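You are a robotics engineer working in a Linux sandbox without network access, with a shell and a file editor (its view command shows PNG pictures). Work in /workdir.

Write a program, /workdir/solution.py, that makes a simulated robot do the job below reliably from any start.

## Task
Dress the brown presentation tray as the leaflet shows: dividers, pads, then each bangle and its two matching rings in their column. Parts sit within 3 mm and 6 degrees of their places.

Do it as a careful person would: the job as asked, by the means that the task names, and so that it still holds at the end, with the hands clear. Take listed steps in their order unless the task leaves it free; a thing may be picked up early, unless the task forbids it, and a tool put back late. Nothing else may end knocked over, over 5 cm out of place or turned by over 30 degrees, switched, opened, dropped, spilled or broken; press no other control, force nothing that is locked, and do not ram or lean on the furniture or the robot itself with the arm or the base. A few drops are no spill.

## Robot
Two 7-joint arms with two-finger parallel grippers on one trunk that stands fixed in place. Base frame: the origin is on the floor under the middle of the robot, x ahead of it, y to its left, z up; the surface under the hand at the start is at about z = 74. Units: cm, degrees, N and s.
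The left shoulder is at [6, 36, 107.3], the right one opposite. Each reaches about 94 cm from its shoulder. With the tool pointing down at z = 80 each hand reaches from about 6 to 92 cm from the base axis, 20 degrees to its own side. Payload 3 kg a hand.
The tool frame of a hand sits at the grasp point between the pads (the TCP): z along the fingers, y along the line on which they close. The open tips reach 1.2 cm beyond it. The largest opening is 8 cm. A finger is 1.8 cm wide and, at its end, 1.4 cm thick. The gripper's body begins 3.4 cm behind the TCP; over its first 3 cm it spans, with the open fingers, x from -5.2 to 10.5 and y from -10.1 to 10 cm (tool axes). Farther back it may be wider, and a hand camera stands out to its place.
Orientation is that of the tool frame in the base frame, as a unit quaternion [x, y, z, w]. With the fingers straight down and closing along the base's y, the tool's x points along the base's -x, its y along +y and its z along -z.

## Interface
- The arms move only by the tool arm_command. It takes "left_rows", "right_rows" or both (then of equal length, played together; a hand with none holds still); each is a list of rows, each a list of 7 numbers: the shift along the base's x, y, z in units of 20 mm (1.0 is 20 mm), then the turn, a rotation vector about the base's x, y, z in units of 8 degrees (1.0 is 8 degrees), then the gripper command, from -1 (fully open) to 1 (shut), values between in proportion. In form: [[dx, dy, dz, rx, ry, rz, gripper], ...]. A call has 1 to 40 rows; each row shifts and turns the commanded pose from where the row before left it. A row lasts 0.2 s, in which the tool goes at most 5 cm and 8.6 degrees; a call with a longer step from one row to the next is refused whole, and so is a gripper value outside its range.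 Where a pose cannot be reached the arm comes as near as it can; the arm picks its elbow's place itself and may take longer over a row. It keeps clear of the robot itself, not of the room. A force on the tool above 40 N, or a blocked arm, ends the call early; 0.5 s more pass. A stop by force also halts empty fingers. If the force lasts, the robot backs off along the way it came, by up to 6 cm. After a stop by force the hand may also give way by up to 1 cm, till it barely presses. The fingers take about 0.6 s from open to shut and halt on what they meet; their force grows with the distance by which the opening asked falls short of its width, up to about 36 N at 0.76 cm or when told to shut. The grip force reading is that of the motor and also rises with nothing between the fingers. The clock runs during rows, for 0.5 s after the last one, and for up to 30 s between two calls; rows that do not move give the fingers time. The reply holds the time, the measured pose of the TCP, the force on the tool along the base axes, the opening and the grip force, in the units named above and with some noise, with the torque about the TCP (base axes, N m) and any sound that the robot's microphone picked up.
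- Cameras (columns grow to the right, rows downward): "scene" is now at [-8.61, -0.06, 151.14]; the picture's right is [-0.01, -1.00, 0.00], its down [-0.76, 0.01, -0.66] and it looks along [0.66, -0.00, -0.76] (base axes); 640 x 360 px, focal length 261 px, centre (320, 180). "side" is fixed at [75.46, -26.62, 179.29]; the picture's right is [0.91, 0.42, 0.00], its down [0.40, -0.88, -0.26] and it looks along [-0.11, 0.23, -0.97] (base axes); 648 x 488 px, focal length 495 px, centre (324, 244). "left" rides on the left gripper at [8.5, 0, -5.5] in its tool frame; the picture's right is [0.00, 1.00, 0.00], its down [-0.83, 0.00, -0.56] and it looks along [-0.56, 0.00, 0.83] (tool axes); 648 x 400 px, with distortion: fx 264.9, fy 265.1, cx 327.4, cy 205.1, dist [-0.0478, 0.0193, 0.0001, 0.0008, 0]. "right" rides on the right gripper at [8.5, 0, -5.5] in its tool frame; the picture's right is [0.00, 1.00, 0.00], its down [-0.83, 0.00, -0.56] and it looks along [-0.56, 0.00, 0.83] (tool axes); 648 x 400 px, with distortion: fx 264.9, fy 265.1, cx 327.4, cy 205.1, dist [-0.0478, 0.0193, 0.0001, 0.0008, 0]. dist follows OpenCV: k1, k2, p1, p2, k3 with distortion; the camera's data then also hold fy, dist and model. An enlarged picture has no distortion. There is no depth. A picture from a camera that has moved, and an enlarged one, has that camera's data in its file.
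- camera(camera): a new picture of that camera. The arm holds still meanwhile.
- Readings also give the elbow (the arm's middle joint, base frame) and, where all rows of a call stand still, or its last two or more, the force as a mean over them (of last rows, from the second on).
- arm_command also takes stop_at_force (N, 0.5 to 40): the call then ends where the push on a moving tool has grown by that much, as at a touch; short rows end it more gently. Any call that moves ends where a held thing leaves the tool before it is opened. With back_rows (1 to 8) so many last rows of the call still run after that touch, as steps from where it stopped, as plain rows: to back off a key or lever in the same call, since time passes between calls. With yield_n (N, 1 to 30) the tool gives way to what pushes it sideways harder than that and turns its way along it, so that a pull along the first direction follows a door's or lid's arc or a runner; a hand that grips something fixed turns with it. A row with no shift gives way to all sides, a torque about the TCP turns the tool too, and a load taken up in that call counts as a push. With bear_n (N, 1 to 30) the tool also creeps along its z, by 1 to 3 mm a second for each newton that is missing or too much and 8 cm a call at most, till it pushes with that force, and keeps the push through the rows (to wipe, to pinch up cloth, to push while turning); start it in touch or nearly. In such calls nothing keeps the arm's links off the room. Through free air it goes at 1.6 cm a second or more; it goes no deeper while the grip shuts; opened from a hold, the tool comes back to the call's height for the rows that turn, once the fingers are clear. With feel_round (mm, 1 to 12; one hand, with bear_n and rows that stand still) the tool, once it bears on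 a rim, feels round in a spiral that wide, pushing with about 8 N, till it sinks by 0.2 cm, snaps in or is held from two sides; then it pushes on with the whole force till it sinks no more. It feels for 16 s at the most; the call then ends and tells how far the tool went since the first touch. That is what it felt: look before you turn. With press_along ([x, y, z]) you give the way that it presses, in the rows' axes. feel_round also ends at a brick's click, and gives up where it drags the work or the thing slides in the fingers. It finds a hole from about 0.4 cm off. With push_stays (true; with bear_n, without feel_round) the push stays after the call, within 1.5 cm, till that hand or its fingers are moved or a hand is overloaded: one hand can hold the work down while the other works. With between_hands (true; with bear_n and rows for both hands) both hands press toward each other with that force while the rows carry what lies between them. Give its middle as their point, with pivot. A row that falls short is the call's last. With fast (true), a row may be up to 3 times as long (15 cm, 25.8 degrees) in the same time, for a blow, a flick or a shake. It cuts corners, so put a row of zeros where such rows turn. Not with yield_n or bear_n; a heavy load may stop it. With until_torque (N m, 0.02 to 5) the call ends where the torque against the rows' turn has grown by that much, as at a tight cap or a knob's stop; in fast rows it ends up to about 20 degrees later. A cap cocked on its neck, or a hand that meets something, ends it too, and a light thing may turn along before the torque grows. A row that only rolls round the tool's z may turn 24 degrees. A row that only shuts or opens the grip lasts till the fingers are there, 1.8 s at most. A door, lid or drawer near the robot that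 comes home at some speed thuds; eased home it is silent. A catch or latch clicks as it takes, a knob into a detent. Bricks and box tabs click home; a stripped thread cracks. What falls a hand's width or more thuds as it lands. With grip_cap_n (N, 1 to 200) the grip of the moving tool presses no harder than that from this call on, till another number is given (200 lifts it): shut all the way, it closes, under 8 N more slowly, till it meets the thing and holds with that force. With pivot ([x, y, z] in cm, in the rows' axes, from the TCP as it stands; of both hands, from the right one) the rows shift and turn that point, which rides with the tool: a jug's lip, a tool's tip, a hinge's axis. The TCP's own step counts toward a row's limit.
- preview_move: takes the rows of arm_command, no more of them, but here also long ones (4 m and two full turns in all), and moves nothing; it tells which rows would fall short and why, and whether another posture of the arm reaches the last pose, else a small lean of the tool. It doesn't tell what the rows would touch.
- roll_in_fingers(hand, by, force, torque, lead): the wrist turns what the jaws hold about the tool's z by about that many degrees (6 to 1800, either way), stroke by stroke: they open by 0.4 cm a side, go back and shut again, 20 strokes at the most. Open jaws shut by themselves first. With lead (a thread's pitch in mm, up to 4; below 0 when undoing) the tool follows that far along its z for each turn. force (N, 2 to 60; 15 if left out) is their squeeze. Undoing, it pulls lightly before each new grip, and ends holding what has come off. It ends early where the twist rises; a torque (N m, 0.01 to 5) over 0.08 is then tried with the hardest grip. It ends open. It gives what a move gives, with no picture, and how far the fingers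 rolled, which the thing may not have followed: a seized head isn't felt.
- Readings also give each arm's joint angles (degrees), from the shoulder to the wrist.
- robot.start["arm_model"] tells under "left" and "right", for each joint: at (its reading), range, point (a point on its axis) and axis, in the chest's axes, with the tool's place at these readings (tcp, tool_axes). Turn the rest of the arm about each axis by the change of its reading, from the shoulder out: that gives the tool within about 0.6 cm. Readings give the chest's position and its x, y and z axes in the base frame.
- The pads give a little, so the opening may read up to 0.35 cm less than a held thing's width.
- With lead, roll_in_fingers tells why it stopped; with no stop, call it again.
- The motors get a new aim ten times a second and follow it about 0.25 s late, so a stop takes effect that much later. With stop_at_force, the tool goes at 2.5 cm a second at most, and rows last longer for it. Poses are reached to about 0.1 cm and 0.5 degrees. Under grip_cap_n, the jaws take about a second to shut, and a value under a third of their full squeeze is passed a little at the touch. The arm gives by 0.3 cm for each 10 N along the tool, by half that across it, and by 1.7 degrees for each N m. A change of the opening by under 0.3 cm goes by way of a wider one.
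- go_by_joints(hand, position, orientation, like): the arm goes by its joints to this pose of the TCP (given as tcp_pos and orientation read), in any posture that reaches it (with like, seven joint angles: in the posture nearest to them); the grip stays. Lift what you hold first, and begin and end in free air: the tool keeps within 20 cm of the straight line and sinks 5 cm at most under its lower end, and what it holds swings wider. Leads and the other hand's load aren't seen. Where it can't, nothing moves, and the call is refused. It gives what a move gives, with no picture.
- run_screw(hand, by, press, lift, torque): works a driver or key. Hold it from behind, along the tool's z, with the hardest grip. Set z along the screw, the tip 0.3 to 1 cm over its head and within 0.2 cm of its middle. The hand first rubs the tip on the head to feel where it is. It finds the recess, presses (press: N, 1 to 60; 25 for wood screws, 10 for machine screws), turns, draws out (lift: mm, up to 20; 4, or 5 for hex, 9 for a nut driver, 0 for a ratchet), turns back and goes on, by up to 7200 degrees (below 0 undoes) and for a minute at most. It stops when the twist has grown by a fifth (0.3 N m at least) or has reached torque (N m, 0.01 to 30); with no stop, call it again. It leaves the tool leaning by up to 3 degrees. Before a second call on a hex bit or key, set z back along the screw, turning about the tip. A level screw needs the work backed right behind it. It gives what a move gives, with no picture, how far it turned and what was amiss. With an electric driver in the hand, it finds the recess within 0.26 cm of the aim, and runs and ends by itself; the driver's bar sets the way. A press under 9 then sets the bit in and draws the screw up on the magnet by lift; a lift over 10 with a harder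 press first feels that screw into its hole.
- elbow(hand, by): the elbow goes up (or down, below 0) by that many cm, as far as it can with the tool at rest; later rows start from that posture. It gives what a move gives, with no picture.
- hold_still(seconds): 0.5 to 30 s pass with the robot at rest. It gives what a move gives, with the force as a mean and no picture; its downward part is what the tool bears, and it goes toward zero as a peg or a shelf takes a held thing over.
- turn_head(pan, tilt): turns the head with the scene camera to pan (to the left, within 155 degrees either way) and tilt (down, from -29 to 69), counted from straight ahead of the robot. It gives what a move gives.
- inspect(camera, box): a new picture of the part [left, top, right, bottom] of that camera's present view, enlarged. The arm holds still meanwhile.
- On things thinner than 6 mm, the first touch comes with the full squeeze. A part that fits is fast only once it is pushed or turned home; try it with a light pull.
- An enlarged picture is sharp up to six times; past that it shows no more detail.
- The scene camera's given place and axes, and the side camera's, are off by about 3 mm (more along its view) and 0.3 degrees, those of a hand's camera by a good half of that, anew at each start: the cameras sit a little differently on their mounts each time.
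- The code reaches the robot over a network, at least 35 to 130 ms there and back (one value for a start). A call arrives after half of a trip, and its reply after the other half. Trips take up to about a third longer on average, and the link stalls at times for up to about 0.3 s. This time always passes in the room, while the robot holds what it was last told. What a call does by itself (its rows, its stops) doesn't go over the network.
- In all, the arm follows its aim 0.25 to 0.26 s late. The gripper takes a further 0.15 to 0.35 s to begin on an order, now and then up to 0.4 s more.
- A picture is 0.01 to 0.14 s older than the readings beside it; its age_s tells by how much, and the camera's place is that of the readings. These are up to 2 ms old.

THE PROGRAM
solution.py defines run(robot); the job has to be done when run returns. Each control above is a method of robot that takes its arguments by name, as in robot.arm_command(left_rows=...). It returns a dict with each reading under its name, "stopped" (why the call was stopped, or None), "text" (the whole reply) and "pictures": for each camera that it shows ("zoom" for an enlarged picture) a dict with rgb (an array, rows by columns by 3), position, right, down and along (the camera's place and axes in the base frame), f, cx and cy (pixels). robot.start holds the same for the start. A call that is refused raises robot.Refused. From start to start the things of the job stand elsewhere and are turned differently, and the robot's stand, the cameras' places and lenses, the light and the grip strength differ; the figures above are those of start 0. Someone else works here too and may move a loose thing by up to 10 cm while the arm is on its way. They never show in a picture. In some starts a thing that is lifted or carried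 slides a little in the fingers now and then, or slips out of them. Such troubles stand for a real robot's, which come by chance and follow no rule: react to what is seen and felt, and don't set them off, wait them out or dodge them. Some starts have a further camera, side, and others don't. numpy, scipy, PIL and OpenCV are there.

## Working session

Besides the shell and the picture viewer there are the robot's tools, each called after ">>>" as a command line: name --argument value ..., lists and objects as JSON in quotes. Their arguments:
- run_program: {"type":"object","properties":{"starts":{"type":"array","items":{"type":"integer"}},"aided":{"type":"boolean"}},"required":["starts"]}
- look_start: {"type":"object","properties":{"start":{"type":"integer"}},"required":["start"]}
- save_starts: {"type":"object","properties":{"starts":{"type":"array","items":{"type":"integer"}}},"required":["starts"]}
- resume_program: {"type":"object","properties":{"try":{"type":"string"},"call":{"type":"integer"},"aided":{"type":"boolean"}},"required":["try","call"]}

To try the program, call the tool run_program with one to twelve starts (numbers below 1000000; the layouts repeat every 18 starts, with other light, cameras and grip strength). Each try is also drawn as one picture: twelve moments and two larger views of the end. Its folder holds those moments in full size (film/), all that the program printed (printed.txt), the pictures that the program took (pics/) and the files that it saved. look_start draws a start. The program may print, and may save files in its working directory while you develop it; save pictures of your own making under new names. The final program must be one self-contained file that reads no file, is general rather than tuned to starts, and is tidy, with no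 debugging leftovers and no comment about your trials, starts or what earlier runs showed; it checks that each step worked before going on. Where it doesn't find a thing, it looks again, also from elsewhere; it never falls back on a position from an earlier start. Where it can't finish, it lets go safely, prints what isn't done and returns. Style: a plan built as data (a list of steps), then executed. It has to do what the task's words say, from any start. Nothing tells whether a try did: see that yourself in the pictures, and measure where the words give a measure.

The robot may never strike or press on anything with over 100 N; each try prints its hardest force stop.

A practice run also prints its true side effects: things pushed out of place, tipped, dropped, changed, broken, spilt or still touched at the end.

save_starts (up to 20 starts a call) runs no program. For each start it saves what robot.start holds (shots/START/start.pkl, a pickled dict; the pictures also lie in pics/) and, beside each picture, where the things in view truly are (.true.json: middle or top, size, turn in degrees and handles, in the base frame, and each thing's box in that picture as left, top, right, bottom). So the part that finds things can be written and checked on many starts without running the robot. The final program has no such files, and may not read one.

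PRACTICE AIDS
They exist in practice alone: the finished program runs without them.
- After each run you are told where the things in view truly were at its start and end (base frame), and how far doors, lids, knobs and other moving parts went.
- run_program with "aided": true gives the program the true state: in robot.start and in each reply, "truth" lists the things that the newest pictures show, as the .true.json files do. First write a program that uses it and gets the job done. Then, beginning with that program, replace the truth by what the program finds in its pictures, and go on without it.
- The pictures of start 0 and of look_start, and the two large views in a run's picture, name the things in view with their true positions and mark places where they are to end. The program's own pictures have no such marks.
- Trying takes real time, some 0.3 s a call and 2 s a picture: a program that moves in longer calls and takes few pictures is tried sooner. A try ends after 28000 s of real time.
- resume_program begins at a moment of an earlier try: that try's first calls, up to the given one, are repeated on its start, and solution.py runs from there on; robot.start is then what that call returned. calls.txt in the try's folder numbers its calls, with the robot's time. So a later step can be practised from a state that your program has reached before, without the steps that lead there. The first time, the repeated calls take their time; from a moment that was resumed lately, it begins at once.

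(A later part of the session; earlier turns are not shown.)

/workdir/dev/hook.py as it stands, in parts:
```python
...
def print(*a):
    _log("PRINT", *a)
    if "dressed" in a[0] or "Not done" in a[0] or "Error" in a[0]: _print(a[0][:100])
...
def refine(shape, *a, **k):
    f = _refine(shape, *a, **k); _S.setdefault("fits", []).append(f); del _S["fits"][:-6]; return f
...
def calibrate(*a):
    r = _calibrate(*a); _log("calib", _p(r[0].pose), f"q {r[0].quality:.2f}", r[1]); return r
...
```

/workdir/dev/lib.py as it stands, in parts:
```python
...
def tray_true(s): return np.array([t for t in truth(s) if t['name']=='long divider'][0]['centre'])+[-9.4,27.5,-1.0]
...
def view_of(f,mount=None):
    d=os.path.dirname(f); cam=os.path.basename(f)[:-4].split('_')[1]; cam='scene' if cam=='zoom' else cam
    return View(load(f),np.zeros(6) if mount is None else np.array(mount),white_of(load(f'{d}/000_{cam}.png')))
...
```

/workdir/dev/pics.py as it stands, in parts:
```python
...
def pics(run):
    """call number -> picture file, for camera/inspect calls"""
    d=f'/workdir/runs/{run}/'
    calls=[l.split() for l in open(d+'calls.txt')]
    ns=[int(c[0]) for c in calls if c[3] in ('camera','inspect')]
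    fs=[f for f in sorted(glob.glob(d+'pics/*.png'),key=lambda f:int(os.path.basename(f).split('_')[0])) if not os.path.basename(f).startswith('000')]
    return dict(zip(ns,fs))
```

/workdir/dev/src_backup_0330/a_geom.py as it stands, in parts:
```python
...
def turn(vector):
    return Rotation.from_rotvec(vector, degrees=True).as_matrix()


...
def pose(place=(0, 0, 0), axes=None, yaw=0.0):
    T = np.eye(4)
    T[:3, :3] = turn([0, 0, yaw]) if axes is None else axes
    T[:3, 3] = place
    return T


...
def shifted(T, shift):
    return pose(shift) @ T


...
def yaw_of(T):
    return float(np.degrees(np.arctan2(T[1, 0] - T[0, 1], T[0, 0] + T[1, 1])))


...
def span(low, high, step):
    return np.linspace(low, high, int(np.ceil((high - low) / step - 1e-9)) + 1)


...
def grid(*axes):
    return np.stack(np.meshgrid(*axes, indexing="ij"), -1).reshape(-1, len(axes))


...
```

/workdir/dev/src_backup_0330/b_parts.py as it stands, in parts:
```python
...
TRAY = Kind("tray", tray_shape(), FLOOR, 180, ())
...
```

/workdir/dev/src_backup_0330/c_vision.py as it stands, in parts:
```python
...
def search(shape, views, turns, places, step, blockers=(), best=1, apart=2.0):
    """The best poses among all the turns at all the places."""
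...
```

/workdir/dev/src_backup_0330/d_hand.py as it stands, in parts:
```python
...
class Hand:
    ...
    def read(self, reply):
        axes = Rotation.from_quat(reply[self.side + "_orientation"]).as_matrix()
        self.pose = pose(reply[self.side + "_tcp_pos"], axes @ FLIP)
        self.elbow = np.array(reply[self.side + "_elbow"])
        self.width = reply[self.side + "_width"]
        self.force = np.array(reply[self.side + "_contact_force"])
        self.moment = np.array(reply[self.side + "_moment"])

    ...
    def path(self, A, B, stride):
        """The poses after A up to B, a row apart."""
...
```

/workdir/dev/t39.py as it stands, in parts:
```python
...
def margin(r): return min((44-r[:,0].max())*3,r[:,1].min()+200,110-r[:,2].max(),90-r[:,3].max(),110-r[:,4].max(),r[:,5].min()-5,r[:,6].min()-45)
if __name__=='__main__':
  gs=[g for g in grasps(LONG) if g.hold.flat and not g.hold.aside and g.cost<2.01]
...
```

```bash
cd /workdir && cat src/f_planner.py; cat dev/lib.py
```

```text
# ------------------------------------------------------------------ how to take a thing and put it down

@dataclass
class Hold:
    """A way for the fingers to sit on a thing."""
    contact: np.ndarray                 # the middle between the fingers, with the hand's axes
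    depth: float                        # how far the tips reach past it
    width: float                        # of what is between the fingers
    wide: float                         # the opening before gripping
    slack: float                        # the opening after letting go
    drop: float = 0.0                   # how far over its place it is let go, for the fingers' sake
    swivels: tuple = ()                 # by which it may turn between the fingers
    droop: float = 0.0                  # how much lower it hangs then
    lean: int = 32                      # how far the hand may lean about the line on which it closes
    rolls: tuple = ()                   # how far it may be rolled against the thing
    cost: float = 0.0
    flat: bool = False                  # of a divider that lies flat, and has to change hands
    aside: bool = False                 # good only for putting it aside
    stance: np.ndarray = field(default_factory=pose)        # of the thing as it is put aside


LYING = pose([0, DIVIDER_HEIGHT / 2, 0.15], turn([90, 0, 0]))
ON_EDGE = pose([0, -PAD_SIDE / 2, 0], turn([55, 0, 0])) @ pose([0, PAD_SIDE / 2, 0])


def divider_holds(kind, offset, swivels, droop):
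    """By its faces; or else by its edges, best near an end, which leaves room for the other hand."""
    holds = [Hold(pose([offset, 0, 1.7]), 0.8, 0.3, 1.9, 1.3, swivels=swivels, droop=droop, rolls=(4, 8, 20, 32))]
    for s, x in itertools.product((-1, 1), (kind.shape.high[0] - 1.2, 2.5, 0)):
        contact = pose([s * x, 0, DIVIDER_HEIGHT / 2], np.array([[-s, 0, 0], [0, 0, 1], [0, s, 0]]))
        holds.append(Hold(contact, -0.05, DIVIDER_HEIGHT, 4.0, 4.0, lean=16, rolls=(15, 30), cost=2,
                          flat=True, aside=x < 3, stance=LYING))
    return holds


def tipped_holds(*yaws):
    """For a pad that has tipped over: by its sides, to stand it on its lower edge so that it falls upright."""
    return [Hold(pose(yaw=yaw) @ pose([0, 1.9, PAD_HEIGHT / 2], np.array([[0, s, 0], [0, 0, 1], [s, 0, 0]])),
                 0.8, PAD_SIDE, WIDEST, WIDEST, droop=2.5, lean=24, cost=4,
                 aside=True, stance=pose(yaw=yaw) @ ON_EDGE @ pose(yaw=-yaw))
            for yaw, s in itertools.product(yaws, (-1, 1))]


HOLDS = {LONG.name: divider_holds(LONG, 0.0, (10, 20), 1.5),
         SHORT.name: divider_holds(SHORT, -2.0, (12, 24, 36, 50), 5.5),
         BANGLE_PAD.name: [Hold(pose([0, 0, 2.3], yaw=45), 0.6, 5.0, 7.0, 5.45, rolls=(10, 20))],
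         RING_PAD.name: [Hold(pose([0, PEG_OFFSET, 2.3], yaw=yaw), 0.8, 1.5, 3.6, 2.4, swivels=(12,), droop=1.5, rolls=(10, 20))
                         for yaw in (90, -90)] + tipped_holds(0, 90),
         BANGLE.name: [Hold(pose(), 0.45, 6.6, 8.0, 7.3, drop=1.35, lean=64)],
         RING.name: [Hold(pose(), 0.9, 2.42, 3.8, 3.1, drop=0.7),
                     Hold(pose(), 0.3, 2.42, 3.8, 3.1, drop=0.1, lean=64, cost=1),
                     Hold(pose(), 0.2, 2.42, 2.9, 3.1, drop=0.1, lean=48, cost=2.5)]}

# With the fingertips on top, to draw it along.
DRAGS = {BANGLE.name: [Hold(pose([0, 0, BANGLE.rest]), -0.2, 0.0, 5.7, 5.7, lean=16)],
         RING.name: [Hold(pose([0, 0, RING.rest]), 0.1, 0.0, 0.1, 0.1, lean=16)]}

# The hand in the thing's axes. frame: once it is gripped; taking: before that, for the thing rolls
# into line with the fingers; setting: to put it aside, on a level place
Grasp = namedtuple("Grasp", "cost hold frame taking setting wide")
Move = namedtuple("Move", "cost hand grasp pick put")


def grasps(kind, holds=HOLDS):
    """All the ways to grip a kind of thing, plainest first."""
    found = []
    for hold in holds[kind.name]:
        def hand_at(lean, roll=0):
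            return hold.contact @ pose(axes=turn([roll, 0, 0]) @ turn([0, lean, 0])) @ pose([0, 0, TIPS - hold.depth])

        for lean, roll in itertools.product(range(-hold.lean, hold.lean + 1, 8), either_way(hold.rolls)):
            cost = hold.cost + abs(lean) * (0.2 if kind is BANGLE_PAD else 0.1) + 1.5 * abs(roll) ** 0.5
            setting = hold.stance @ hand_at(np.clip(lean, -24, 24) if kind in BANDS else lean)
            if hold.flat:
                found.append(Grasp(cost, hold, hand_at(lean, roll), hand_at(lean, roll), setting, hold.wide))
            else:
                found.append(Grasp(cost, hold, hand_at(lean), hand_at(lean, roll), setting, hold.wide + abs(roll) / 25))
    return sorted(found, key=lambda grasp: grasp.cost)


class Planner:
    def __init__(self, bench, hands):
        self.bench, self.hands = bench, hands
        self.blocked = []

    def pose_cost(self, hand, H, opening, points):
        failed = sum(np.linalg.norm(H[:3, 3] - B[:3, 3]) < 2.5 and abs(wrapped(yaw_of(H) - yaw_of(B), 180)) < 25
                     for B in self.blocked)
        return (10 * self.bench.crowding(H, opening, points) + 4 * failed + 0.3 * max(hand.stretch(H) - 68, 0)
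                + 8 * abs(H[2, 1]) + (hand.twist(H) / 150) ** 4 + 0.01 * abs(H[1, 3] - hand.shoulder[1]))

    def has_room(self, move, H, thing):
        points = self.bench.points_near(H[:3, 3], thing)
        return move.hand.reaches(H) and self.bench.crowding(H, move.grasp.hold.slack, points) < 1

    def poses(self, hand, kind, T, frame, opening, points):
        """The hand's poses, each with its cost, that have this frame on a thing at T."""
        return [(self.pose_cost(hand, H, opening, points), H) for H in (copy @ frame for copy in copies(kind, T))
                if hand.reaches(H) and abs(H[2, 1]) < 0.4]

    def puts(self, hand, kind, grasp, goal, points, aside=False):
        if aside:
            return self.poses(hand, kind, shifted(goal, UP * min(grasp.hold.drop, 0.7)), grasp.setting, grasp.hold.slack, points)
        if grasp.hold.flat:
            return [(0.0, self.meeting(hand, grasp))]
        drop = grasp.hold.drop + abs(grasp.frame[2, 0]) * (kind in BANDS)
        return self.poses(hand, kind, shifted(goal, UP * drop), grasp.frame, grasp.hold.slack, points)

    def moves(self, thing, goal, aside=False):
        """The ways to bring the thing to the goal, best first."""
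        here, there = (self.bench.points_near(T[:3, 3], thing) for T in (thing.pose, goal))
        moves = []
        for grasp, hand in itertools.product(grasps(thing.kind), self.hands):
            if len(moves) > 3 and grasp.cost > moves[3].cost:
                break
            if (thing.kind in DIVIDERS and not grasp.hold.flat) if aside else grasp.hold.aside:
                continue
            picks = self.poses(hand, thing.kind, thing.pose, grasp.taking, grasp.wide, here)
            puts = self.puts(hand, thing.kind, grasp, goal, there, aside) if picks else []
            for (a, pick), (b, put) in itertools.product(picks, puts):
                turning = abs(hand.heading(pick) - hand.heading(put)) + abs(hand.heading(pick) - hand.heading(hand.aim)) / 2
                moves.append(Move(grasp.cost + a + b + 0.003 * turning, hand, grasp, pick, put))
            moves = sorted(moves, key=lambda move: move.cost)[:8]
        return moves

    def free_spots(self, thing):
        """Level places with room all round, in front of the tray."""
        bench, spots = self.bench, []
        others = cKDTree(np.vstack([other.points for other in bench.things(thing) if other is not bench.mat])[:, :2])
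        for place in bench.places(thing.kind, (-33, -12), (-21, 21), 3):
            T = pose(place, yaw=yaw_of(bench.tray.pose) + 90)
            room = apply(T, np.maximum(thing.kind.shape.high + 1.5, 4.5) * grid((-1, 1), (-1, 1), [0])) * [1, 1, 0]
            level = not bench.mat or len(set(bench.mat.holds(room + UP * (bench.table + MAT_THICKNESS / 2)))) == 1
            if level and others.query(apply(T, thing.kind.shape.skin)[:, :2])[0].min() > 4.5:
                spots.append(T)
        return sorted(spots, key=lambda T: np.linalg.norm(T[:3, 3] - bench.tray.place))

    def first_leg(self, thing, goal):
        """The best moves, and whether they end at the goal, or at a spot from which the thing is better taken there."""
        direct = self.moves(thing, goal)
        if direct and direct[0].cost < 5:
            return direct, True
        for spot in self.free_spots(thing)[:1]:
            start, first = thing.pose, self.moves(thing, spot, aside=True)
            thing.pose = spot @ LYING if thing.kind in DIVIDERS else spot
            second = self.moves(thing, goal)
            thing.pose = start
            if first and second and (not direct or first[0].cost + second[0].cost + 2 < direct[0].cost):
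                return first, False
        return direct, True

    def put_aside(self, thing, move):
        """Where the hand can be rid of a thing that it holds."""
        for spot in self.free_spots(thing):
            puts = self.puts(move.hand, thing.kind, move.grasp, spot, self.bench.points_near(spot[:3, 3], thing), aside=True)
            if puts:
                return min(puts, key=lambda put: put[0] + 0.003 * abs(move.hand.heading(put[1]) - move.hand.heading(move.hand.aim)))[1]
        return move.pick

    def drag(self, thing, goal):
        """For a band that lies in a cell with no room for the fingers round it: the move that draws it to its goal
        (a bangle), or to where there is room (a ring). None for all else."""
        kind, start, end = thing.kind, thing.place * [1, 1, 0], None
        if kind is BANGLE and np.linalg.norm(thing.place - goal[:3, 3]) < 1.2:
            end = goal[:3, 3]
        for pad in self.bench.placed.values():
            x, y, z = apply(inverse(pad.pose), thing.place)
            if kind is RING and pad.kind is RING_PAD and 1.3 < abs(x) < 3.6 and 0.5 < abs(y) < 3.6 and z < 2.3:
                start, end = (apply(pad.pose, [2.2 * np.sign(x), side, PAD_HEIGHT + kind.rest]) for side in (np.clip(y, -1.8, 1.8), 0))
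                end -= (thing.place - start) * [0.5, 0.5, 0]
        if end is None:
            return None
        way, points = (end - start) * [1, 1, 0], self.bench.points_near(end, thing)
        lying = pose(end - way, yaw=yaw_of(goal))
        moves = [Move(grasp.cost + cost + self.pose_cost(hand, shifted(H, way), grasp.wide, points), hand, grasp, H, shifted(H, way))
                 for grasp, hand in itertools.product(grasps(kind, DRAGS), self.hands)
                 for cost, H in self.poses(hand, kind, lying, grasp.frame, grasp.wide, points)]
        return min(moves, key=lambda move: move.cost, default=None)

    @staticmethod
    def meeting(hand, grasp):
        """Where a hand holds out a divider that lay flat: its top edge toward the other hand, and askew to spare the wrists."""
        middle = hand.shoulder + [44, 8 - 36 * hand.sign, -13]
        H = pose(axes=turn([45 * hand.sign, 0, 0]) @ turn([0, 0, 90 - 90 * hand.sign])) @ grasp.frame
        return pose(middle, yaw=30 * hand.sign * np.sign(H[0, 3])) @ H

    def take_over(self, thing, giver, goal):
        """The move by which the other hand takes the divider that is held out, with its camera on the free side."""
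        hand, kind = self.hands[giver is self.hands[0]], thing.kind
        there, moves = self.bench.points_near(goal[:3, 3], thing), []
        for grasp in grasps(kind):
            if not grasp.hold.flat and np.allclose(grasp.frame, grasp.taking):
                pick = max((T @ grasp.frame for T in copies(kind, thing.pose)), key=lambda H: H[:3, 0] @ (giver.place - thing.place))
                moves += [Move(grasp.cost + cost, hand, grasp, pick, put) for cost, put in self.puts(hand, kind, grasp, goal, there)]
        if not moves:
            raise Trouble("the other hand can't bring it there")
        return min(moves, key=lambda move: move.cost)

    def viewpoint(self, hand, target, distance, yaw=0.0, least_lean=0):
        """A free pose from which the hand's camera looks at the target, or None."""
        bearing = hand.bearing(target)
        points = self.bench.points_near(target, radius=35)
        for lean, extra in itertools.product(range(least_lean, 50, 8), (0, -30, 30)):
            axes = turn([0, 0, bearing]) @ turn([0, -lean, 0]) @ turn([0, 0, yaw + extra])
            H = pose(target - axes @ (CAMERA + distance * SIGHT), axes)
            if hand.reaches(H) and self.bench.crowding(H, WIDEST, points) < 0.3:
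                return H
        return None

    def route(self, hand, target, height):
        """Waypoints to the target: up to the height, across, round the leaflet if need be, and down."""
        start, end = (shifted(H, UP * max(height - H[2, 3], 0)) for H in (hand.aim, target))
        points = self.bench.leaflet.points if self.bench.leaflet else np.zeros((0, 3))
        back = -12 * self.bench.tray.pose[:3, 0]
        routes = [[start, *before, *after, end] for before in ([], [shifted(start, back)]) for after in ([], [shifted(end, back)])]

        def cost(route):
            poses = [H for A, B in zip(route, route[1:]) for H in hand.path(A, B, 3)]
            return (max(self.bench.crowding(H, hand.opening, points) for H in poses) + 0.1 * len(route)
                    + max(max(hand.stretch(H) for H in poses) - FULL_STRETCH, 0))

        waypoints = [hand.aim] + min(routes, key=cost) + [target]
        return [B for A, B in zip(waypoints, waypoints[1:]) if not np.allclose(A, B, atol=0.02)] or [target]
import json,glob,os,pickle,time
from PIL import Image
import cv2
for _f in sorted(glob.glob('/workdir/src/[a-y]_*.py')): exec(compile(open(_f).read(),_f,'exec'))
np.set_printoptions(precision=2,suppress=True,linewidth=160)
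def load(f):
    p=json.load(open(f.replace('.png','.json'))); p['rgb']=np.array(Image.open(f).convert('RGB')); return p
def truth(s):
    th={}
    for f in glob.glob(f'/workdir/shots/{s%18}/pics/*.true.json'):
        for t in json.load(open(f))['things']: th[(t['name'],tuple(t['centre']))]=t
    return list(th.values())
def tray_true(s): return np.array([t for t in truth(s) if t['name']=='long divider'][0]['centre'])+[-9.4,27.5,-1.0]
def draw(view,items,col=(0,255,0)):
    im=np.zeros((400,648,3),np.uint8); im[:view.height,:view.width]=view.rgb[:400]
    im[:view.height,:view.width][view.covered[:400]>0]//=2
    for sh,T in items:
        for q in view.outline(sh,T,200)[1]:
            if np.abs(q).max()<5000: cv2.circle(im,tuple(np.round(q).astype(int)),0,col,-1)
    return im
def sheet(ims,f='/workdir/dev/m1.png',cols=3,scale=1):
    ims=list(ims)
    while len(ims)%cols: ims.append(ims[0]*0)
    a=np.vstack([np.hstack(ims[i:i+cols]) for i in range(0,len(ims),cols)])
    if scale!=1: a=cv2.resize(a,None,fx=scale,fy=scale,interpolation=cv2.INTER_AREA)
    Image.fromarray(a).save(f)
def view_of(f,mount=None):
    d=os.path.dirname(f); cam=os.path.basename(f)[:-4].split('_')[1]; cam='scene' if cam=='zoom' else cam
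    return View(load(f),np.zeros(6) if mount is None else np.array(mount),white_of(load(f'{d}/000_{cam}.png')))
def crop(view,items,centre,half=60,z=4):
    c=np.round(view.project(np.array(centre,float))).astype(int); x0=int(np.clip(c[0]-half,0,view.width-2*half)); y0=int(np.clip(c[1]-half,0,view.height-2*half))
    im=cv2.resize(view.rgb[y0:y0+2*half,x0:x0+2*half],None,fx=z,fy=z,interpolation=cv2.INTER_CUBIC)
    for sh,T in items:
        for q in view.outline(sh,T,400)[1]:
            if np.abs(q).max()<5000: cv2.circle(im,tuple(np.round((q-[x0,y0]+.5)*z-.5).astype(int)),1,(0,255,0),-1)
    return im
from pics import pics
```

```bash
cd /workdir && ls; ls tries | tail -15; cat dev/pics.py; cat dev/hook.py; ls tries/023_start149 tries/023_start149/pics | head -60; head -40 tries/023_start149/calls.txt | cut -c1-160
```

```text
__pycache__
dev
pics
runs
shots
solution.py
src
start0
import re,glob,os
def pics(run):
    """call number -> picture file, for camera/inspect calls"""
    d=f'/workdir/runs/{run}/'
    calls=[l.split() for l in open(d+'calls.txt')]
    ns=[int(c[0]) for c in calls if c[3] in ('camera','inspect')]
    fs=[f for f in sorted(glob.glob(d+'pics/*.png'),key=lambda f:int(os.path.basename(f).split('_')[0])) if not os.path.basename(f).startswith('000')]
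    return dict(zip(ns,fs))


# ---------------- DEV HOOK (not part of the final program)
import time as _time, traceback as _tb, pickle as _pk
_LOG = open("log.txt", "w")
_print = print
def print(*a):
    _log("PRINT", *a)
    if "dressed" in a[0] or "Not done" in a[0] or "Error" in a[0]: _print(a[0][:100])
np.set_printoptions(precision=2, suppress=True, linewidth=200)
_S = {"t": 0, "truth": [], "n": 0, "pic": 0}
def _log(*a):
    _LOG.write(f"[{_S['n']} {_S['t']:.0f}s] " + " ".join(str(x) for x in a) + "\n"); _LOG.flush()
def _p(T):
    return f"{T[:3,3]} yaw {yaw_of(T):.1f} tilt {tilt_of(T):.1f}"
def _true(kind, T):
    mid = apply(T, (kind.shape.low + kind.shape.high) / 2 * [1, 1, 1])
    c = [t for t in _S["truth"] if t["name"].endswith(kind.name)]
    if not c: return ""
    t = min(c, key=lambda t: np.linalg.norm(np.array(t["centre"]) - mid))
    return f"est-true {mid - np.array(t['centre'])}" + (f" TILT {t['tilt']} z {t['centre'][2]}" if t.get("tilt", 0) > 3 else "")
def _true_off(st):
    d = [t for t in _S["truth"] if "divider" in t["name"] and abs(t["centre"][2] - 76.75) < 0.12]
    L, Sh = [t for t in d if "long" in t["name"]], sorted([t for t in d if "short" in t["name"]], key=lambda t: t["centre"][1])
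    if not L or len(Sh) < 2: return ""
    a, b = np.array(Sh[0]["centre"]), np.array(Sh[1]["centre"])
    T = pose([L[0]["centre"][0], (a[1] + b[1]) / 2, 75.5], yaw=np.mean([wrapped(t.get("yaw", 0), 90) for t in d]))
    mid = apply(T @ st.goal, (st.kind.shape.low + st.kind.shape.high) / 2)
    c = [np.array(t["centre"]) - mid for t in _S["truth"] if t["name"].endswith(st.kind.name)]
    return f"TRUE {min(c, key=np.linalg.norm)}" if c else ""
class _Robot:
    def __init__(s, r): s._r = r; s.start = r.start; s.Refused = r.Refused
    def __getattr__(s, k):
        f = getattr(s._r, k)
        def call(**kw):
            _S["n"] += 1
            r = f(**kw)
            _S["t"] = r.get("time_s", _S["t"])
            if "left_joint angles" in r: _S.setdefault("joints", []).append((_S["n"], k, r["left_joint angles"], r["right_joint angles"], r["left_tcp_pos"], r["right_tcp_pos"]))
            if r.get("truth"):
                _S["truth"] = r["truth"] if isinstance(r["truth"], list) else r["truth"].get("things", [])
                if k == "camera": _S.setdefault("truths", {})[_S["n"]] = _S["truth"]
            if r.get("stopped") and "as much as was asked" not in r["stopped"] and "sank and bears" not in r["stopped"]: _log("STOP", r["stopped"][:260])
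            if "feel_round" in kw: _log("feel:", [l[-32:] for l in r["text"].split("\n") if "first touch" in l], "sank" in (r["stopped"] or ""))
            if k == "preview_move" and "fall short" in r["text"]: _log("preview", r["text"][:200])
            snd = [l for l in r.get("text", "").split("\n") if "sound" in l.lower() or "heard" in l.lower()]
            if snd: _log("SOUND", snd)
            return r
        return call
def _wrap(cls, name, after):
    f = getattr(cls, name)
    def g(self, *a, **k):
        r = f(self, *a, **k); after(self, r, *a, **k); return r
    setattr(cls, name, g)
_refine = refine
def refine(shape, *a, **k):
    f = _refine(shape, *a, **k); _S.setdefault("fits", []).append(f); del _S["fits"][:-6]; return f
def _q(n): return [round(f.quality, 2) for f in _S["fits"][-n:]]
_calibrate = calibrate
def calibrate(*a):
    r = _calibrate(*a); _log("calib", _p(r[0].pose), f"q {r[0].quality:.2f}", r[1]); return r
_wrap(Bench, "find_furniture", lambda s, r: _log("tray", _p(s.tray.pose), "mat", s.mat and _p(s.mat.pose), "leaflet", s.leaflet and _p(s.leaflet.pose)))
_wrap(Job, "find_tray_again", lambda s, r: _log("AGAIN moved", r, _p(s.bench.tray.pose), _q(1)))
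_wrap(Bench, "survey", lambda s, r, *a, **k: _log("survey", len(s.loose), "; ".join(f"{t.colour[0]}{t.kind.name[0]} {t.place[0]:.0f},{t.place[1]:.0f} {t.quality:.2f}" for t in s.loose if t.kind in a[0])))
_wrap(Job, "choose", lambda s, r, t, g: _log("  choose", r[0].hand.side, f"cost {r[0].cost:.1f}/{r[0].grasp.cost:.1f} pick", _p(r[0].pick), "put", _p(r[0].put), "" if r[1] else "RELAY", "FLAT" * r[0].grasp.hold.flat))
_wrap(Job, "sight", lambda s, r, t, v: _log("  sight", f"{_p(t.pose)} q {t.quality:.2f} " + _true(t.kind, t.pose)))
_tri = triangulate
def triangulate(t, v, b):
    f = _tri(t, v, b); _log("  tri", len(v), _p(t.pose), "->", _p(f.pose), f"q {f.quality:.2f}", _true(t.kind, f.pose)); return f
_wrap(Job, "locate", lambda s, r, t, v: _log("  near", r, _p(t.pose), _q(2), _true(t.kind, t.pose)))
_wrap(Job, "measure_hold", lambda s, r, t, m, h, v, **k: _log("  held", difference(h, r), "w", m.hand.width, _q(2), _true(t.kind, t.pose)))
_wrap(Job, "hand_over", lambda s, r, t, m, h, g: _log("  handed", _p(t.pose), _q(2), _true(t.kind, t.pose)))
_wrap(Job, "set_down", lambda s, r, t, m, H: _log("  aside", _p(t.pose)))
_wrap(Job, "draw", lambda s, r, t, m: _log("  draw", m.hand.side, f"cost {m.cost:.1f}", _p(m.pick), m.put[:3, 3]))
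_wrap(Bench, "follow_tray", lambda s, r, v: _log("    tray", r, _p(s.tray.pose), _q(2), round(_S["fits"][-1].seen, 2)))
_wrap(Hand, "feel", lambda s, r, T, *a: _log("    feel", r, "off", s.place - T[:3, 3], "f", s.force))
_wrap(Job, "press_home", lambda s, r, m, T, *a: _log("  pressed", r, "off", m.hand.place - T[:3, 3], difference(T, m.hand.pose)[3:]))
_wrap(Job, "in_place", lambda s, r, st, t, h: _log("  in_place", st.name, r, difference(s.bench.tray.pose @ st.goal, nearest_copy(t.kind, t.pose, s.bench.tray.pose @ st.goal)), f"q {t.quality:.2f}", _true_off(st)))
def _sits(s, r, st, t, v, sl):
    if _S.get("review"): _log("  review", st.name, r, len(v), _q(2), round(_S["fits"][-2].seen, 2), difference(s.bench.tray.pose @ st.goal, t.pose), _true_off(st))
_wrap(Job, "sits_right", _sits)
_rev = Job.review
def _review(self):
    _S["review"] = True; _log("REVIEW"); _pk.dump(_dump(self), open(f"state_{_S['n']}.pkl", "wb"))
    try: _rev(self)
    except Exception: _log(_tb.format_exc()[-900:]); raise
    finally: _S["review"] = False
Job.review = _review
_wrap(Bench, "find_tray", lambda s, r: _log("head tray", _p(r), _q(1)))
_raise = Hand.raise_elbow
def _raise_elbow(s):
    n, e = _S["n"], s.elbow; _raise(s)
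    if _S["n"] > n: _log("    elbow", s.side, e, s.elbow)
Hand.raise_elbow = _raise_elbow
def _took(s, r, m, way=None):
    _log("  took w", m.hand.width, "err", difference(m.pick, m.hand.pose)[:3], "f", m.hand.force)
    rng = _S.setdefault("rng", np.random.default_rng(int(abs(m.hand.robot.start["left_contact_force"][0]) * 1000 + m.hand.white[0] * 1e5 + 1e6) + DEV.get("seed", 0)))
    drops = DEV.get("drop", lambda *a: 0)
    if way is None and rng.random() < drops(_S["step"], _S["tries"], _S.setdefault("variant", rng.random())):
        _S["drop"] = int(rng.integers(*DEV.get("rows", (1, 9))))
_wrap(Job, "take", _took)
_take0 = Job.take
def _take1(s, m, *a):
    ang = DEV.get("swivel", lambda *a: 0)(_S["step"], _S["tries"], _S.get("variant", 0.5)) if m.grasp.hold.swivels and not a else 0
    _S["tipping"] = "ring pad" in _S["step"] and not m.grasp.hold.aside and _S["tries"] == 0 and "rng" in _S and _S["rng"].random() < DEV.get("tip", 0)
    if _S["tipping"]: ang = -26 if m.grasp.hold.swivels else -14
    if ang:
        C = m.pick @ inverse(m.grasp.frame) @ m.grasp.hold.contact
        m = m._replace(pick=C @ pose(axes=turn([0, ang, 0])) @ inverse(C) @ m.pick); _log("FORCED SWIVEL", ang)
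    return _take0(s, m, *a)
Job.take = _take1
_put0 = Job.put
def _put1(s, t, m, h, g):
    rng = _S["rng"]
    if _S.pop("tipping", False):
        spots = s.planner.free_spots(t); P = spots[min(rng.integers(4), len(spots) - 1)][:3, 3]
        yaw = m.hand.bearing(P) - m.hand.sign * rng.uniform(75, 130)
        H = pose(P + 12 * UP, yaw=yaw); s.travel(m.hand, H)
        L = pose(P + 6.2 * UP, turn([0, 0, yaw]) @ turn([0, 76 if t.kind is RING_PAD else 82, 0]))
        m.hand.go(shifted(L, 6 * UP), L); m.hand.grip(8); m.hand.go(shifted(L, 5 * L[:3, 2]), shifted(L, 5 * L[:3, 2] + 8 * UP), H); m.hand.grip(0)
        _log("FORCED TIP", P); raise Trouble("forced drop")
    if t.kind is RING and _S["tries"] == 0 and rng.random() < DEV.get("strip", lambda v: 0)(_S["variant"]):
        st = [x for x in s.bench.plan if x.kind is RING_PAD][rng.integers(3)]
        P = apply(s.bench.tray.pose @ st.goal, [rng.choice([-1, 1]) * rng.uniform(1.9, 2.4), rng.uniform(-2.4, 2.4), 4.9])
        H = shifted(m.put, P - (m.put @ h)[:3, 3]); s.travel(m.hand, H); m.hand.grip(3.6); m.hand.opening = 0; m.hand.width = 0.0
        _log("FORCED DROP strip", P); raise Trouble("forced drop")
    return _put0(s, t, m, h, g)
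Job.put = _put1
_ease = Job.ease_off
def _ease_off(hand, target):
    if DEV.get("miss") and "bangle" in _S["step"] and _S["tries"] == 0:
        a = _S["rng"].random() * 6.3; target = shifted(target, DEV["miss"] * np.array([np.cos(a), np.sin(a), 0])); _log("FORCED MISS")
    _ease(hand, target)
Job.ease_off = staticmethod(_ease_off)
_play = Hand.play
def _play2(s, poses, **o):
    k = _S.pop("drop", None)
    if k is None: return _play(s, poses, **o)
    poses = poses[:k + 3]; k = min(k, len(poses) - 1); rows = s.rows([s.aim] + poses)
    for row in rows[k:]: row[6] = max(1 - 2 * (s.width + 0.8) / 8, -1)
    s.read(s.robot.arm_command(**{s.side + "_rows": rows})); s.aim = s.pose; _play(s, [s.aim] * 2)
    _log("FORCED DROP row", k, poses[k][:3, 3]); s.width = 0.0
    return "forced drop"
Hand.play = _play2
_KINDS = {k.name: k for k in (*DIVIDERS, *PADS, *BANDS, TRAY, MAT, LEAFLET, RACK, STAND)}
def _enc(v):
    if isinstance(v, Thing): return ("THING", v.kind.name, v.pose, v.colour, v.quality)
    if isinstance(v, list): return [_enc(x) for x in v]
    if isinstance(v, dict): return {k: _enc(x) for k, x in v.items() if k not in ("robot", "overview", "plan")}
    return v
def _dec(v):
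    if isinstance(v, tuple) and len(v) and isinstance(v[0], str) and v[0] == "THING": return Thing(_KINDS[v[1]], *v[2:])
    if isinstance(v, list): return [_dec(x) for x in v]
    if isinstance(v, dict): return {k: _dec(x) for k, x in v.items()}
    return v
def _dump(job): return {"bench": _enc(vars(job.bench)), "hands": [_enc(vars(h)) for h in job.hands], "n": _S["n"]}
def _resume(code):
    import base64
    st = _pk.loads(base64.b64decode(code)); _S["n"] = st["n"]
    init = Job.__init__
    def _init(self, robot, plan):
        dummy = {"rgb": np.full((40, 40, 3), 128, np.uint8)}
        robot.start = dict(robot.start, pictures={"left": dummy, "right": dummy, "scene": dummy})
        init(self, robot, plan)
        vars(self.bench).update(_dec(st["bench"]))
        for h, v in zip(self.hands, st["hands"]): vars(h).update(_dec(v))
        self.bench.overview = View(robot.camera(camera="scene")["pictures"]["scene"], self.bench.mount, self.bench.white)
    Job.__init__ = _init; Job.prepare = lambda self: None
_att = Job.attempt
def _attempt(self, step):
    _log("STEP", step.name, f"cpu {_time.process_time():.0f}")
    _S["tries"] = _S.get("tries", 0) + 1 if _S.get("step") == step.name else 0; _S["step"] = step.name
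    if DEV.get("stop", lambda *a: 0)(step.name, _S.get("variant", 0.5), _S["t"]): raise KeyboardInterrupt("dev stop")
    _pk.dump(_dump(self), open(f"state_{_S['n']}.pkl", "wb"))
    try: return _att(self, step)
    except Exception as e:
        _log("TROUBLE", e, "" if isinstance(e, Trouble) else _tb.format_exc()[-900:]); _S["troubles"] = _S.get("troubles", 0) + 1
        if _S["troubles"] >= DEV.get("troubles", 99): raise KeyboardInterrupt("dev stop")
        raise
Job.attempt = _attempt
DEV = {}
#EXTRA
_run = run
def run(robot):
    try: _run(_Robot(robot))
    except (Exception, KeyboardInterrupt):
        _log(_tb.format_exc()); print(_tb.format_exc()[-60:])
    _pk.dump(_S.get("truths", {}), open("truths.pkl", "wb")); _pk.dump(_S.get("joints", []), open("joints.pkl", "wb"))
    _log("END cpu", _time.process_time())ls: cannot access 'tries': No such file or directory
ls: cannot access 'tries/023_start149': No such file or directory
ls: cannot access 'tries/023_start149/pics': No such file or directory
head: cannot open 'tries/023_start149/calls.txt' for reading: No such file or directory
```

```bash
cd /workdir && cp -r src dev/src_backup_0510; ls runs | cut -c1-3 | sort | uniq -c | tr '\n' ' '; echo; df -h . | tail -1; head -24 runs/023_start149/calls.txt | cut -c1-80; grep -h -E "head tray|calib" runs/023_start149/log.txt | head; grep -h -E "head tray|calib" runs/023_start150/log.txt | head -8
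```

```text
      1 002       9 003       1 004       9 005       1 006       1 007       1 008       1 009       3 010       4 011       4 012       6 013       5 014       5 015       5 016       1 017      10 018       5 019       6 020       8 021       8 022      12 023 
/dev/vda        252G  4.5G   77G   6% /
1 2.2 s arm_command
2 4.4 s arm_command
3 4.5 s camera
4 5.6 s inspect
5 6.5 s preview_move
6 10.4 s arm_command
7 10.5 s camera
8 10.7 s preview_move
9 14.0 s arm_command
10 14.1 s camera
11 14.3 s preview_move
12 17.6 s arm_command
13 17.7 s camera
14 17.9 s preview_move
15 19.3 s elbow
16 21.6 s arm_command
17 21.7 s camera
18 27.0 s arm_command
19 27.1 s preview_move
20 31.6 s arm_command
21 31.7 s camera
22 31.9 s preview_move
23 35.2 s arm_command
24 35.3 s camera
[4 4s] head tray [62.26  6.06 75.52] yaw 0.2 tilt 0.0 [0.8]
[17 22s] calib [62.89  5.61 75.5 ] yaw 0.1 tilt 0.4 q 0.53 [ 0.01 -0.    0.49  0.49  0.01 -0.06]
[31 43s] calib [62.53  4.94 75.48] yaw -0.2 tilt 0.0 q 0.86 [ 0.   -0.07  0.21 -0.03 -0.19  0.15]
[34 48s] head tray [62.26  6.06 75.52] yaw 0.2 tilt 0.0 [0.83]
[121 236s] head tray [62.69  4.79 75.49] yaw -0.5 tilt 0.0 [0.82]
[132 304s] head tray [62.73  4.82 75.49] yaw -0.5 tilt 0.0 [0.8]
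[137 316s] head tray [62.73  4.83 75.49] yaw -0.5 tilt 0.0 [0.81]
[150 386s] head tray [62.33  4.92 75.49] yaw 1.0 tilt 0.0 [0.81]
[168 469s] head tray [62.38  4.93 75.49] yaw 0.9 tilt 0.0 [0.82]
[4 5s] head tray [63.34  4.25 75.52] yaw -0.3 tilt 0.1 [0.62]
[17 22s] calib [63.37  3.99 74.58] yaw -0.1 tilt 0.2 q 0.43 [ 0.06  0.11 -0.12  0.16 -0.12  0.15]
[21 28s] head tray [63.34  4.25 75.52] yaw -0.3 tilt 0.1 [0.62]
[37 48s] calib [62.43  5.01 75.55] yaw 0.0 tilt 0.0 q 0.87 [ 0.16 -0.02 -0.31  0.13  0.01  0.14]
[52 69s] calib [62.46  4.93 75.43] yaw -0.0 tilt 0.0 q 0.90 [-0.09 -0.04  0.09 -0.08  0.06 -0.01]
[56 76s] head tray [63.34  4.25 75.52] yaw -0.3 tilt 0.1 [0.61]
[408 690s] head tray [62.45  5.22 75.44] yaw -0.9 tilt 0.1 [0.57]
```

```bash
cd /workdir && for d in runs/01[5-9]_* runs/02*; do echo -n "$(basename $d) "; grep -h -m3 -E "head tray|calib" $d/log.txt | awk '{printf "%s | ", $0}' | sed -E 's/\[[0-9]+ [0-9]+s\] //g; s/tilt [0-9.]+ //g; s/\[[-0-9. ]+\] \|/|/g' ; echo; done | cut -c1-200 | tail -70
```

```text
015_start1 head tray [76.5   5.21 75.47] yaw 0.0 | calib [77.52  5.01 75.64] yaw -0.1 q 0.90 | calib [77.43  5.01 75.56] yaw -0.1 q 0.88 | 
015_start11 head tray [67.82 -4.61 75.53] yaw 0.3 | calib [67.52 -4.93 75.56] yaw 0.0 q 0.83 | calib [67.4  -4.96 75.52] yaw 0.1 q 0.86 | 
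015_start12 head tray [73.32  0.63 75.53] yaw 0.2 | calib [72.44  0.01 75.53] yaw 0.0 q 0.86 | calib [72.44 -0.1  75.48] yaw -0.0 q 0.84 | 
015_start14 head tray [72.95 -4.98 75.53] yaw -0.1 | calib [72.41 -4.99 75.53] yaw 0.1 q 0.89 | calib [72.45 -5.1  75.5 ] yaw -0.1 q 0.82 | 
015_start17 head tray [73.27  5.11 75.52] yaw 0.2 | calib [72.42  4.99 75.54] yaw 0.2 q 0.90 | calib [72.46  4.89 75.46] yaw 0.1 q 0.91 | 
016_start13 head tray [66.99  5.42 75.49] yaw 0.5 | calib [67.47  5.05 75.53] yaw 0.2 q 0.86 | calib [67.42  4.97 75.49] yaw -0.1 q 0.87 | 
016_start15 head tray [67.63  4.3  75.5 ] yaw -0.4 | calib [67.55  5.05 75.5 ] yaw -0.1 q 0.87 | calib [67.44  5.02 75.45] yaw 0.0 q 0.87 | 
016_start2 head tray [62.64  5.06 75.53] yaw -0.2 | calib [62.54  5.05 75.51] yaw -0.1 q 0.89 | calib [62.45  5.04 75.41] yaw -0.0 q 0.90 | 
016_start3 head tray [67.54 -0.11 75.49] yaw 0.2 | calib [67.42  0.02 75.6 ] yaw -0.1 q 0.85 | calib [67.46 -0.08 75.41] yaw -0.1 q 0.87 | 
016_start4 head tray [73.18 -4.83 75.53] yaw -0.1 | calib [72.46 -5.   75.53] yaw 0.1 q 0.88 | calib [72.5  -5.08 75.39] yaw -0.0 q 0.88 | 
017_start2 head tray [63.86  8.97 75.42] yaw -3.8 | head tray [63.86  8.98 75.42] yaw -3.8 | 
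018_start100 head tray [63.09  4.77 75.52] yaw 0.1 | calib [62.49  5.11 75.62] yaw 0.0 q 0.82 | calib [62.44  5.01 75.42] yaw -0.0 q 0.84 | 
018_start101 head tray [67.92 -4.83 75.49] yaw -0.3 | calib [67.6  -5.01 75.49] yaw 0.3 q 0.86 | calib [67.54 -4.93 75.48] yaw 0.2 q 0.84 | 
018_start102 head tray [73.26 -0.19 75.53] yaw -0.0 | calib [72.48  0.01 75.56] yaw -0.1 q 0.85 | calib [72.5  -0.08 75.51] yaw 0.1 q 0.88 | 
018_start103 head tray [67.65  5.31 75.51] yaw -0.2 | calib [67.53  5.05 75.54] yaw 0.1 q 0.90 | calib [67.44  5.03 75.5 ] yaw -0.1 q 0.89 | 
018_start104 head tray [72.5  -5.04 75.48] yaw 0.2 | calib [72.58 -5.02 75.5 ] yaw -0.1 q 0.87 | calib [72.54 -4.95 75.48] yaw 0.0 q 0.84 | 
018_start105 head tray [68.16  4.93 75.52] yaw -0.6 | calib [67.48  5.08 75.53] yaw -0.0 q 0.88 | calib [67.37  4.99 75.53] yaw -0.0 q 0.86 | 
018_start106 head tray [63.07  4.79 75.5 ] yaw -0.2 | calib [62.6   4.9  75.58] yaw 0.0 q 0.89 | calib [62.64  4.99 75.51] yaw -0.1 q 0.88 | 
018_start107 head tray [73.17  5.21 75.52] yaw -0.0 | calib [72.4   5.   75.51] yaw -0.1 q 0.87 | calib [72.47  4.92 75.38] yaw -0.2 q 0.82 | 
018_start109 head tray [78.12  4.99 75.52] yaw 0.2 | calib [77.47  4.91 75.61] yaw 0.1 q 0.88 | calib [77.57  4.93 75.47] yaw -0.1 q 0.90 | 
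018_start112 head tray [72.31 -5.31 75.49] yaw 0.3 | calib [72.51 -5.1  75.59] yaw 0.1 q 0.92 | calib [72.58 -5.03 75.5 ] yaw 0.1 q 0.88 | 
019_start110 head tray [62.83  4.92 75.52] yaw 0.0 | calib [62.38  4.99 75.59] yaw 0.1 q 0.89 | calib [62.47  4.9  75.52] yaw -0.1 q 0.88 | 
019_start111 head tray [67.1   0.17 75.48] yaw 0.0 | calib [67.55  0.07 75.51] yaw 0.1 q 0.85 | calib [67.45  0.03 75.47] yaw 0.2 q 0.86 | 
019_start113 head tray [62.03  5.24 75.52] yaw 0.2 | calib [62.43  5.04 75.54] yaw 0.1 q 0.87 | calib [62.42  4.94 75.48] yaw -0.1 q 0.88 | 
019_start114 head tray [62.65  5.03 75.53] yaw 0.1 | calib [62.43  5.02 75.64] yaw 0.1 q 0.89 | calib [62.47  4.91 75.42] yaw -0.1 q 0.87 | 
019_start115 head tray [63.14 -4.48 75.52] yaw 0.1 | calib [62.41 -4.99 75.51] yaw 0.1 q 0.83 | calib [62.42 -5.07 75.43] yaw 0.0 q 0.88 | 
020_start120 head tray [73.66  0.28 75.52] yaw 0.2 | calib [72.41 -0.06 75.54] yaw -0.2 q 0.87 | calib [72.51 -0.11 75.43] yaw -0.2 q 0.91 | 
020_start121 head tray [68.71  5.65 75.54] yaw 0.2 | calib [67.42  5.03 75.57] yaw -0.0 q 0.88 | calib [67.41  4.95 75.5 ] yaw -0.1 q 0.88 | 
020_start122 head tray [72.23 -5.96 75.47] yaw -0.1 | calib [72.48 -5.01 75.5 ] yaw -0.2 q 0.84 | calib [72.48 -5.08 75.43] yaw 0.0 q 0.85 | 
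020_start123 head tray [68.01  4.99 75.52] yaw 0.2 | calib [67.5   4.93 75.55] yaw -0.1 q 0.86 | calib [67.54  5.04 75.45] yaw -0.1 q 0.82 | 
020_start124 head tray [62.08  4.03 75.48] yaw 0.0 | calib [62.46  5.09 75.55] yaw -0.1 q 0.87 | calib [62.36  4.99 75.48] yaw -0.1 q 0.88 | 
020_start125 head tray [72.53  5.15 75.48] yaw -0.1 | calib [72.57  5.03 75.51] yaw -0.1 q 0.89 | calib [72.46  5.05 75.43] yaw -0.1 q 0.88 | 
021_start121 head tray [68.72  5.65 75.54] yaw 0.2 | calib [67.42  5.05 75.58] yaw 0.1 q 0.88 | calib [67.4   4.95 75.41] yaw -0.1 q 0.90 | 
021_start123 head tray [68.01  4.99 75.52] yaw 0.2 | calib [67.5   4.97 75.61] yaw 0.1 q 0.85 | calib [67.54  5.04 75.45] yaw -0.2 q 0.82 | 
021_start126 head tray [68.13 -0.51 75.52] yaw -0.3 | calib [67.5  -0.09 75.56] yaw 0.1 q 0.84 | calib [67.58 -0.02 75.46] yaw 0.0 q 0.82 | 
021_start127 head tray [77.17  5.23 75.52] yaw 0.2 | calib [77.51  4.93 75.53] yaw 0.2 q 0.89 | calib [77.58  4.97 75.41] yaw 0.0 q 0.81 | 
021_start128 head tray [62.66  5.02 75.53] yaw -0.1 | calib [62.58  4.96 75.53] yaw 0.0 q 0.86 | calib [62.54  5.07 75.43] yaw -0.1 q 0.87 | 
021_start129 head tray [68.15 -0.42 75.52] yaw -0.1 | calib [67.53  0.04 75.58] yaw -0.0 q 0.85 | calib [67.44 -0.01 75.45] yaw -0.1 q 0.87 | 
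021_start130 head tray [72.25 -4.74 75.48] yaw 0.4 | calib [72.5  -5.05 75.5 ] yaw 0.1 q 0.80 | calib [72.57 -5.06 75.39] yaw 0.2 q 0.85 | 
021_start131 head tray [62.41  4.82 75.49] yaw -0.2 | calib [62.59  4.96 75.55] yaw -0.0 q 0.88 | calib [62.57  5.06 75.46] yaw 0.0 q 0.88 | 
022_start0 head tray [67.42  0.15 75.49] yaw -0.2 | calib [67.43  0.05 75.51] yaw 0.2 q 0.81 | calib [67.42 -0.04 75.41] yaw -0.1 q 0.87 | 
022_start10 head tray [62.64  4.69 75.52] yaw 0.2 | calib [62.52  5.06 75.61] yaw -0.1 q 0.87 | calib [62.45  5.01 75.47] yaw -0.0 q 0.88 | 
022_start2 head tray [62.64  5.07 75.53] yaw -0.2 | calib [62.54  5.05 75.5 ] yaw -0.2 q 0.88 | calib [62.45  5.04 75.4 ] yaw -0.0 q 0.90 | 
022_start3 head tray [67.54 -0.12 75.49] yaw 0.2 | calib [67.44  0.01 75.46] yaw -0.0 q 0.85 | calib [67.45 -0.06 75.48] yaw -0.1 q 0.87 | 
022_start5 head tray [62.89  4.95 75.52] yaw 0.3 | calib [62.44  4.94 75.58] yaw -0.1 q 0.85 | calib [62.54  4.9  75.52] yaw 0.2 q 0.81 | 
022_start6 head tray [62.56  5.   75.48] yaw 0.2 | calib [62.58  5.01 75.49] yaw 0.1 q 0.88 | calib [62.49  5.06 75.5 ] yaw -0.0 q 0.87 | 
022_start7 head tray [61.79 -4.65 75.48] yaw 0.6 | calib [62.46 -5.12 75.55] yaw 0.0 q 0.87 | calib [62.57 -5.1  75.49] yaw -0.0 q 0.88 | 
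022_start8 head tray [67.77  4.96 75.52] yaw -0.3 | calib [67.57  4.95 75.57] yaw -0.0 q 0.84 | calib [67.53  5.03 75.48] yaw 0.1 q 0.89 | 
023_start140 head tray [72.61 -5.29 75.51] yaw -0.3 | calib [72.55 -5.12 75.5 ] yaw -0.1 q 0.86 | calib [72.61 -5.01 75.39] yaw -0.2 q 0.79 | 
023_start141 head tray [67.27  4.82 75.52] yaw -0.2 | calib [67.42  5.01 75.5 ] yaw -0.1 q 0.87 | calib [67.44  4.93 75.47] yaw -0.1 q 0.85 | 
023_start142 head tray [62.8   4.7  75.52] yaw 0.2 | calib [62.46  4.94 75.53] yaw -0.0 q 0.86 | calib [62.52  4.94 75.47] yaw -0.0 q 0.83 | 
023_start143 head tray [72.93  5.12 75.53] yaw 0.0 | calib [72.59  5.02 75.57] yaw 0.1 q 0.90 | calib [72.51  5.03 75.51] yaw 0.1 q 0.88 | 
023_start144 head tray [67.48  0.36 75.48] yaw 0.0 | calib [67.44  0.05 75.51] yaw 0.0 q 0.90 | calib [67.41 -0.08 75.51] yaw -0.1 q 0.85 | 
023_start145 head tray [77.82  5.47 75.5 ] yaw 0.0 | calib [77.58  4.93 75.52] yaw 0.1 q 0.88 | calib [77.59  5.05 75.36] yaw -0.2 q 0.88 | 
023_start146 head tray [62.27  5.6  75.51] yaw 0.3 | calib [62.53  5.08 75.52] yaw 0.1 q 0.91 | calib [62.45  5.03 75.36] yaw 0.2 q 0.85 | 
023_start147 head tray [67.5   0.13 75.47] yaw -0.2 | calib [67.54 -0.03 75.62] yaw 0.0 q 0.84 | calib [67.52  0.02 75.51] yaw -0.3 q 0.89 | 
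023_start148 head tray [72.79 -4.67 75.52] yaw -0.1 | calib [72.47 -4.95 75.44] yaw -0.3 q 0.81 | calib [72.43 -5.   75.52] yaw -0.1 q 0.87 | 
023_start149 head tray [62.26  6.06 75.52] yaw 0.2 | calib [62.89  5.61 75.5 ] yaw 0.1 q 0.53 | calib [62.53  4.94 75.48] yaw -0.2 q 0.86 | 
023_start150 head tray [63.34  4.25 75.52] yaw -0.3 | calib [63.37  3.99 74.58] yaw -0.1 q 0.43 | head tray [63.34  4.25 75.52] yaw -0.3 | 
023_start151 head tray [62.32 -4.99 75.48] yaw 0.3 | calib [62.53 -5.1  75.5 ] yaw 0.0 q 0.84 | calib [62.57 -5.01 75.42] yaw 0.1 q 0.89 | 
```

```bash
cd /workdir/dev && cat > t40.py <<'E'
from lib import *
import re,sys
def cases(runs):
    for d in runs:
        run=os.path.basename(d); P=pics(run)
        log=open(d+'/log.txt').read()
        m=re.search(r'head tray \[(.*?)\] yaw (\S+)',log)
        if not m: continue
        head=pose([float(v) for v in m[1].split()],yaw=float(m[2]))
        last=0
        for c in list(re.finditer(r'\[(\d+) \d+s\] calib \[(.*?)\] yaw (\S+) tilt \S+ q (\S+)',log))[:2]:
            n=int(c[1]); fs=[P[k] for k in sorted(P) if last<k<=n and ('left' in P[k] or 'right' in P[k])]; last=n
            yield run,head,fs[-4:],float(c[4])
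def measure(start,views):
    near=start[:3,3]+grid(span(-2.4,2.4,0.2),span(-2.4,2.4,0.2),(-0.3,0,0.3))
    turns=[turn([0,0,yaw_of(start)+a]) for a in (-1.5,0,1.5)]
    T=search(TRAY.shape,views,turns,near,0.3)[0]
    rough=refine(TRAY.shape,T,views,(0.3,0.3,0.3,0.1,0.1,1.0))
    fit,mount=calibrate(TRAY.shape,pose(rough.pose[:3,3],yaw=yaw_of(rough.pose)),views)
    return T,rough,fit,mount
if __name__=='__main__':
    runs=sorted(sum([glob.glob(f'/workdir/runs/{r}_*') for r in sys.argv[1:]],[]))
    rng=np.random.default_rng(0); out=[]
    for run,head,fs,q0 in cases(runs):
        s=int(run.split('start')[1]); true=tray_true(s)
        views=[view_of(f) for f in fs]
        t=time.time(); T,rough,fit,mount=measure(shifted(head,np.r_[rng.uniform(-.7,.7,2),0]),views); t=time.time()-t
        e=fit.pose[:3,3]-true
        out.append((fit.quality,np.linalg.norm(e[:2])))
        if fit.quality<0.8 or q0<0.7 or np.linalg.norm(e[:2])>0.2: print(run,fs[0][-9:],len(fs),'q0',q0,'search',T[:3,3]-true,f'rough {rough.quality:.2f} q {fit.quality:.2f}',e,f'{t:.1f}s',flush=True)
    out=np.array(out); print(len(out),out.min(0),out.max(0),np.median(out,0),t)
E
(python t40.py 023 018 > o1.txt &  python t40.py 020 021 022 > o2.txt; wait); cat o1.txt o2.txt
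```

```text
023_start140 right.png 4 q0 0.79 search [ 0.04 -0.12  0.01] rough 0.52 q 0.79 [ 0.11 -0.01 -0.11] 1.7s
023_start148 _left.png 4 q0 0.81 search [0.01 0.17 0.02] rough 0.44 q 0.80 [-0.03  0.05 -0.06] 1.7s
023_start149 _left.png 4 q0 0.53 search [0.33 0.35 0.32] rough 0.37 q 0.82 [-0.03 -0.08  0.02] 3.1s
023_start150 _left.png 4 q0 0.43 search [ 0.   -0.15  0.02] rough 0.41 q 0.85 [-0.08 -0.01  0.03] 2.4s
44 [0.79 0.03] [0.91 0.14] [0.86 0.08] 2.4471371173858643
021_start130 _left.png 4 q0 0.8 search [-0.03  0.13 -0.02] rough 0.40 q 0.79 [-0.   -0.05  0.  ] 1.6s
44 [0.79 0.02] [0.9  0.14] [0.86 0.08] 2.8179900646209717
```

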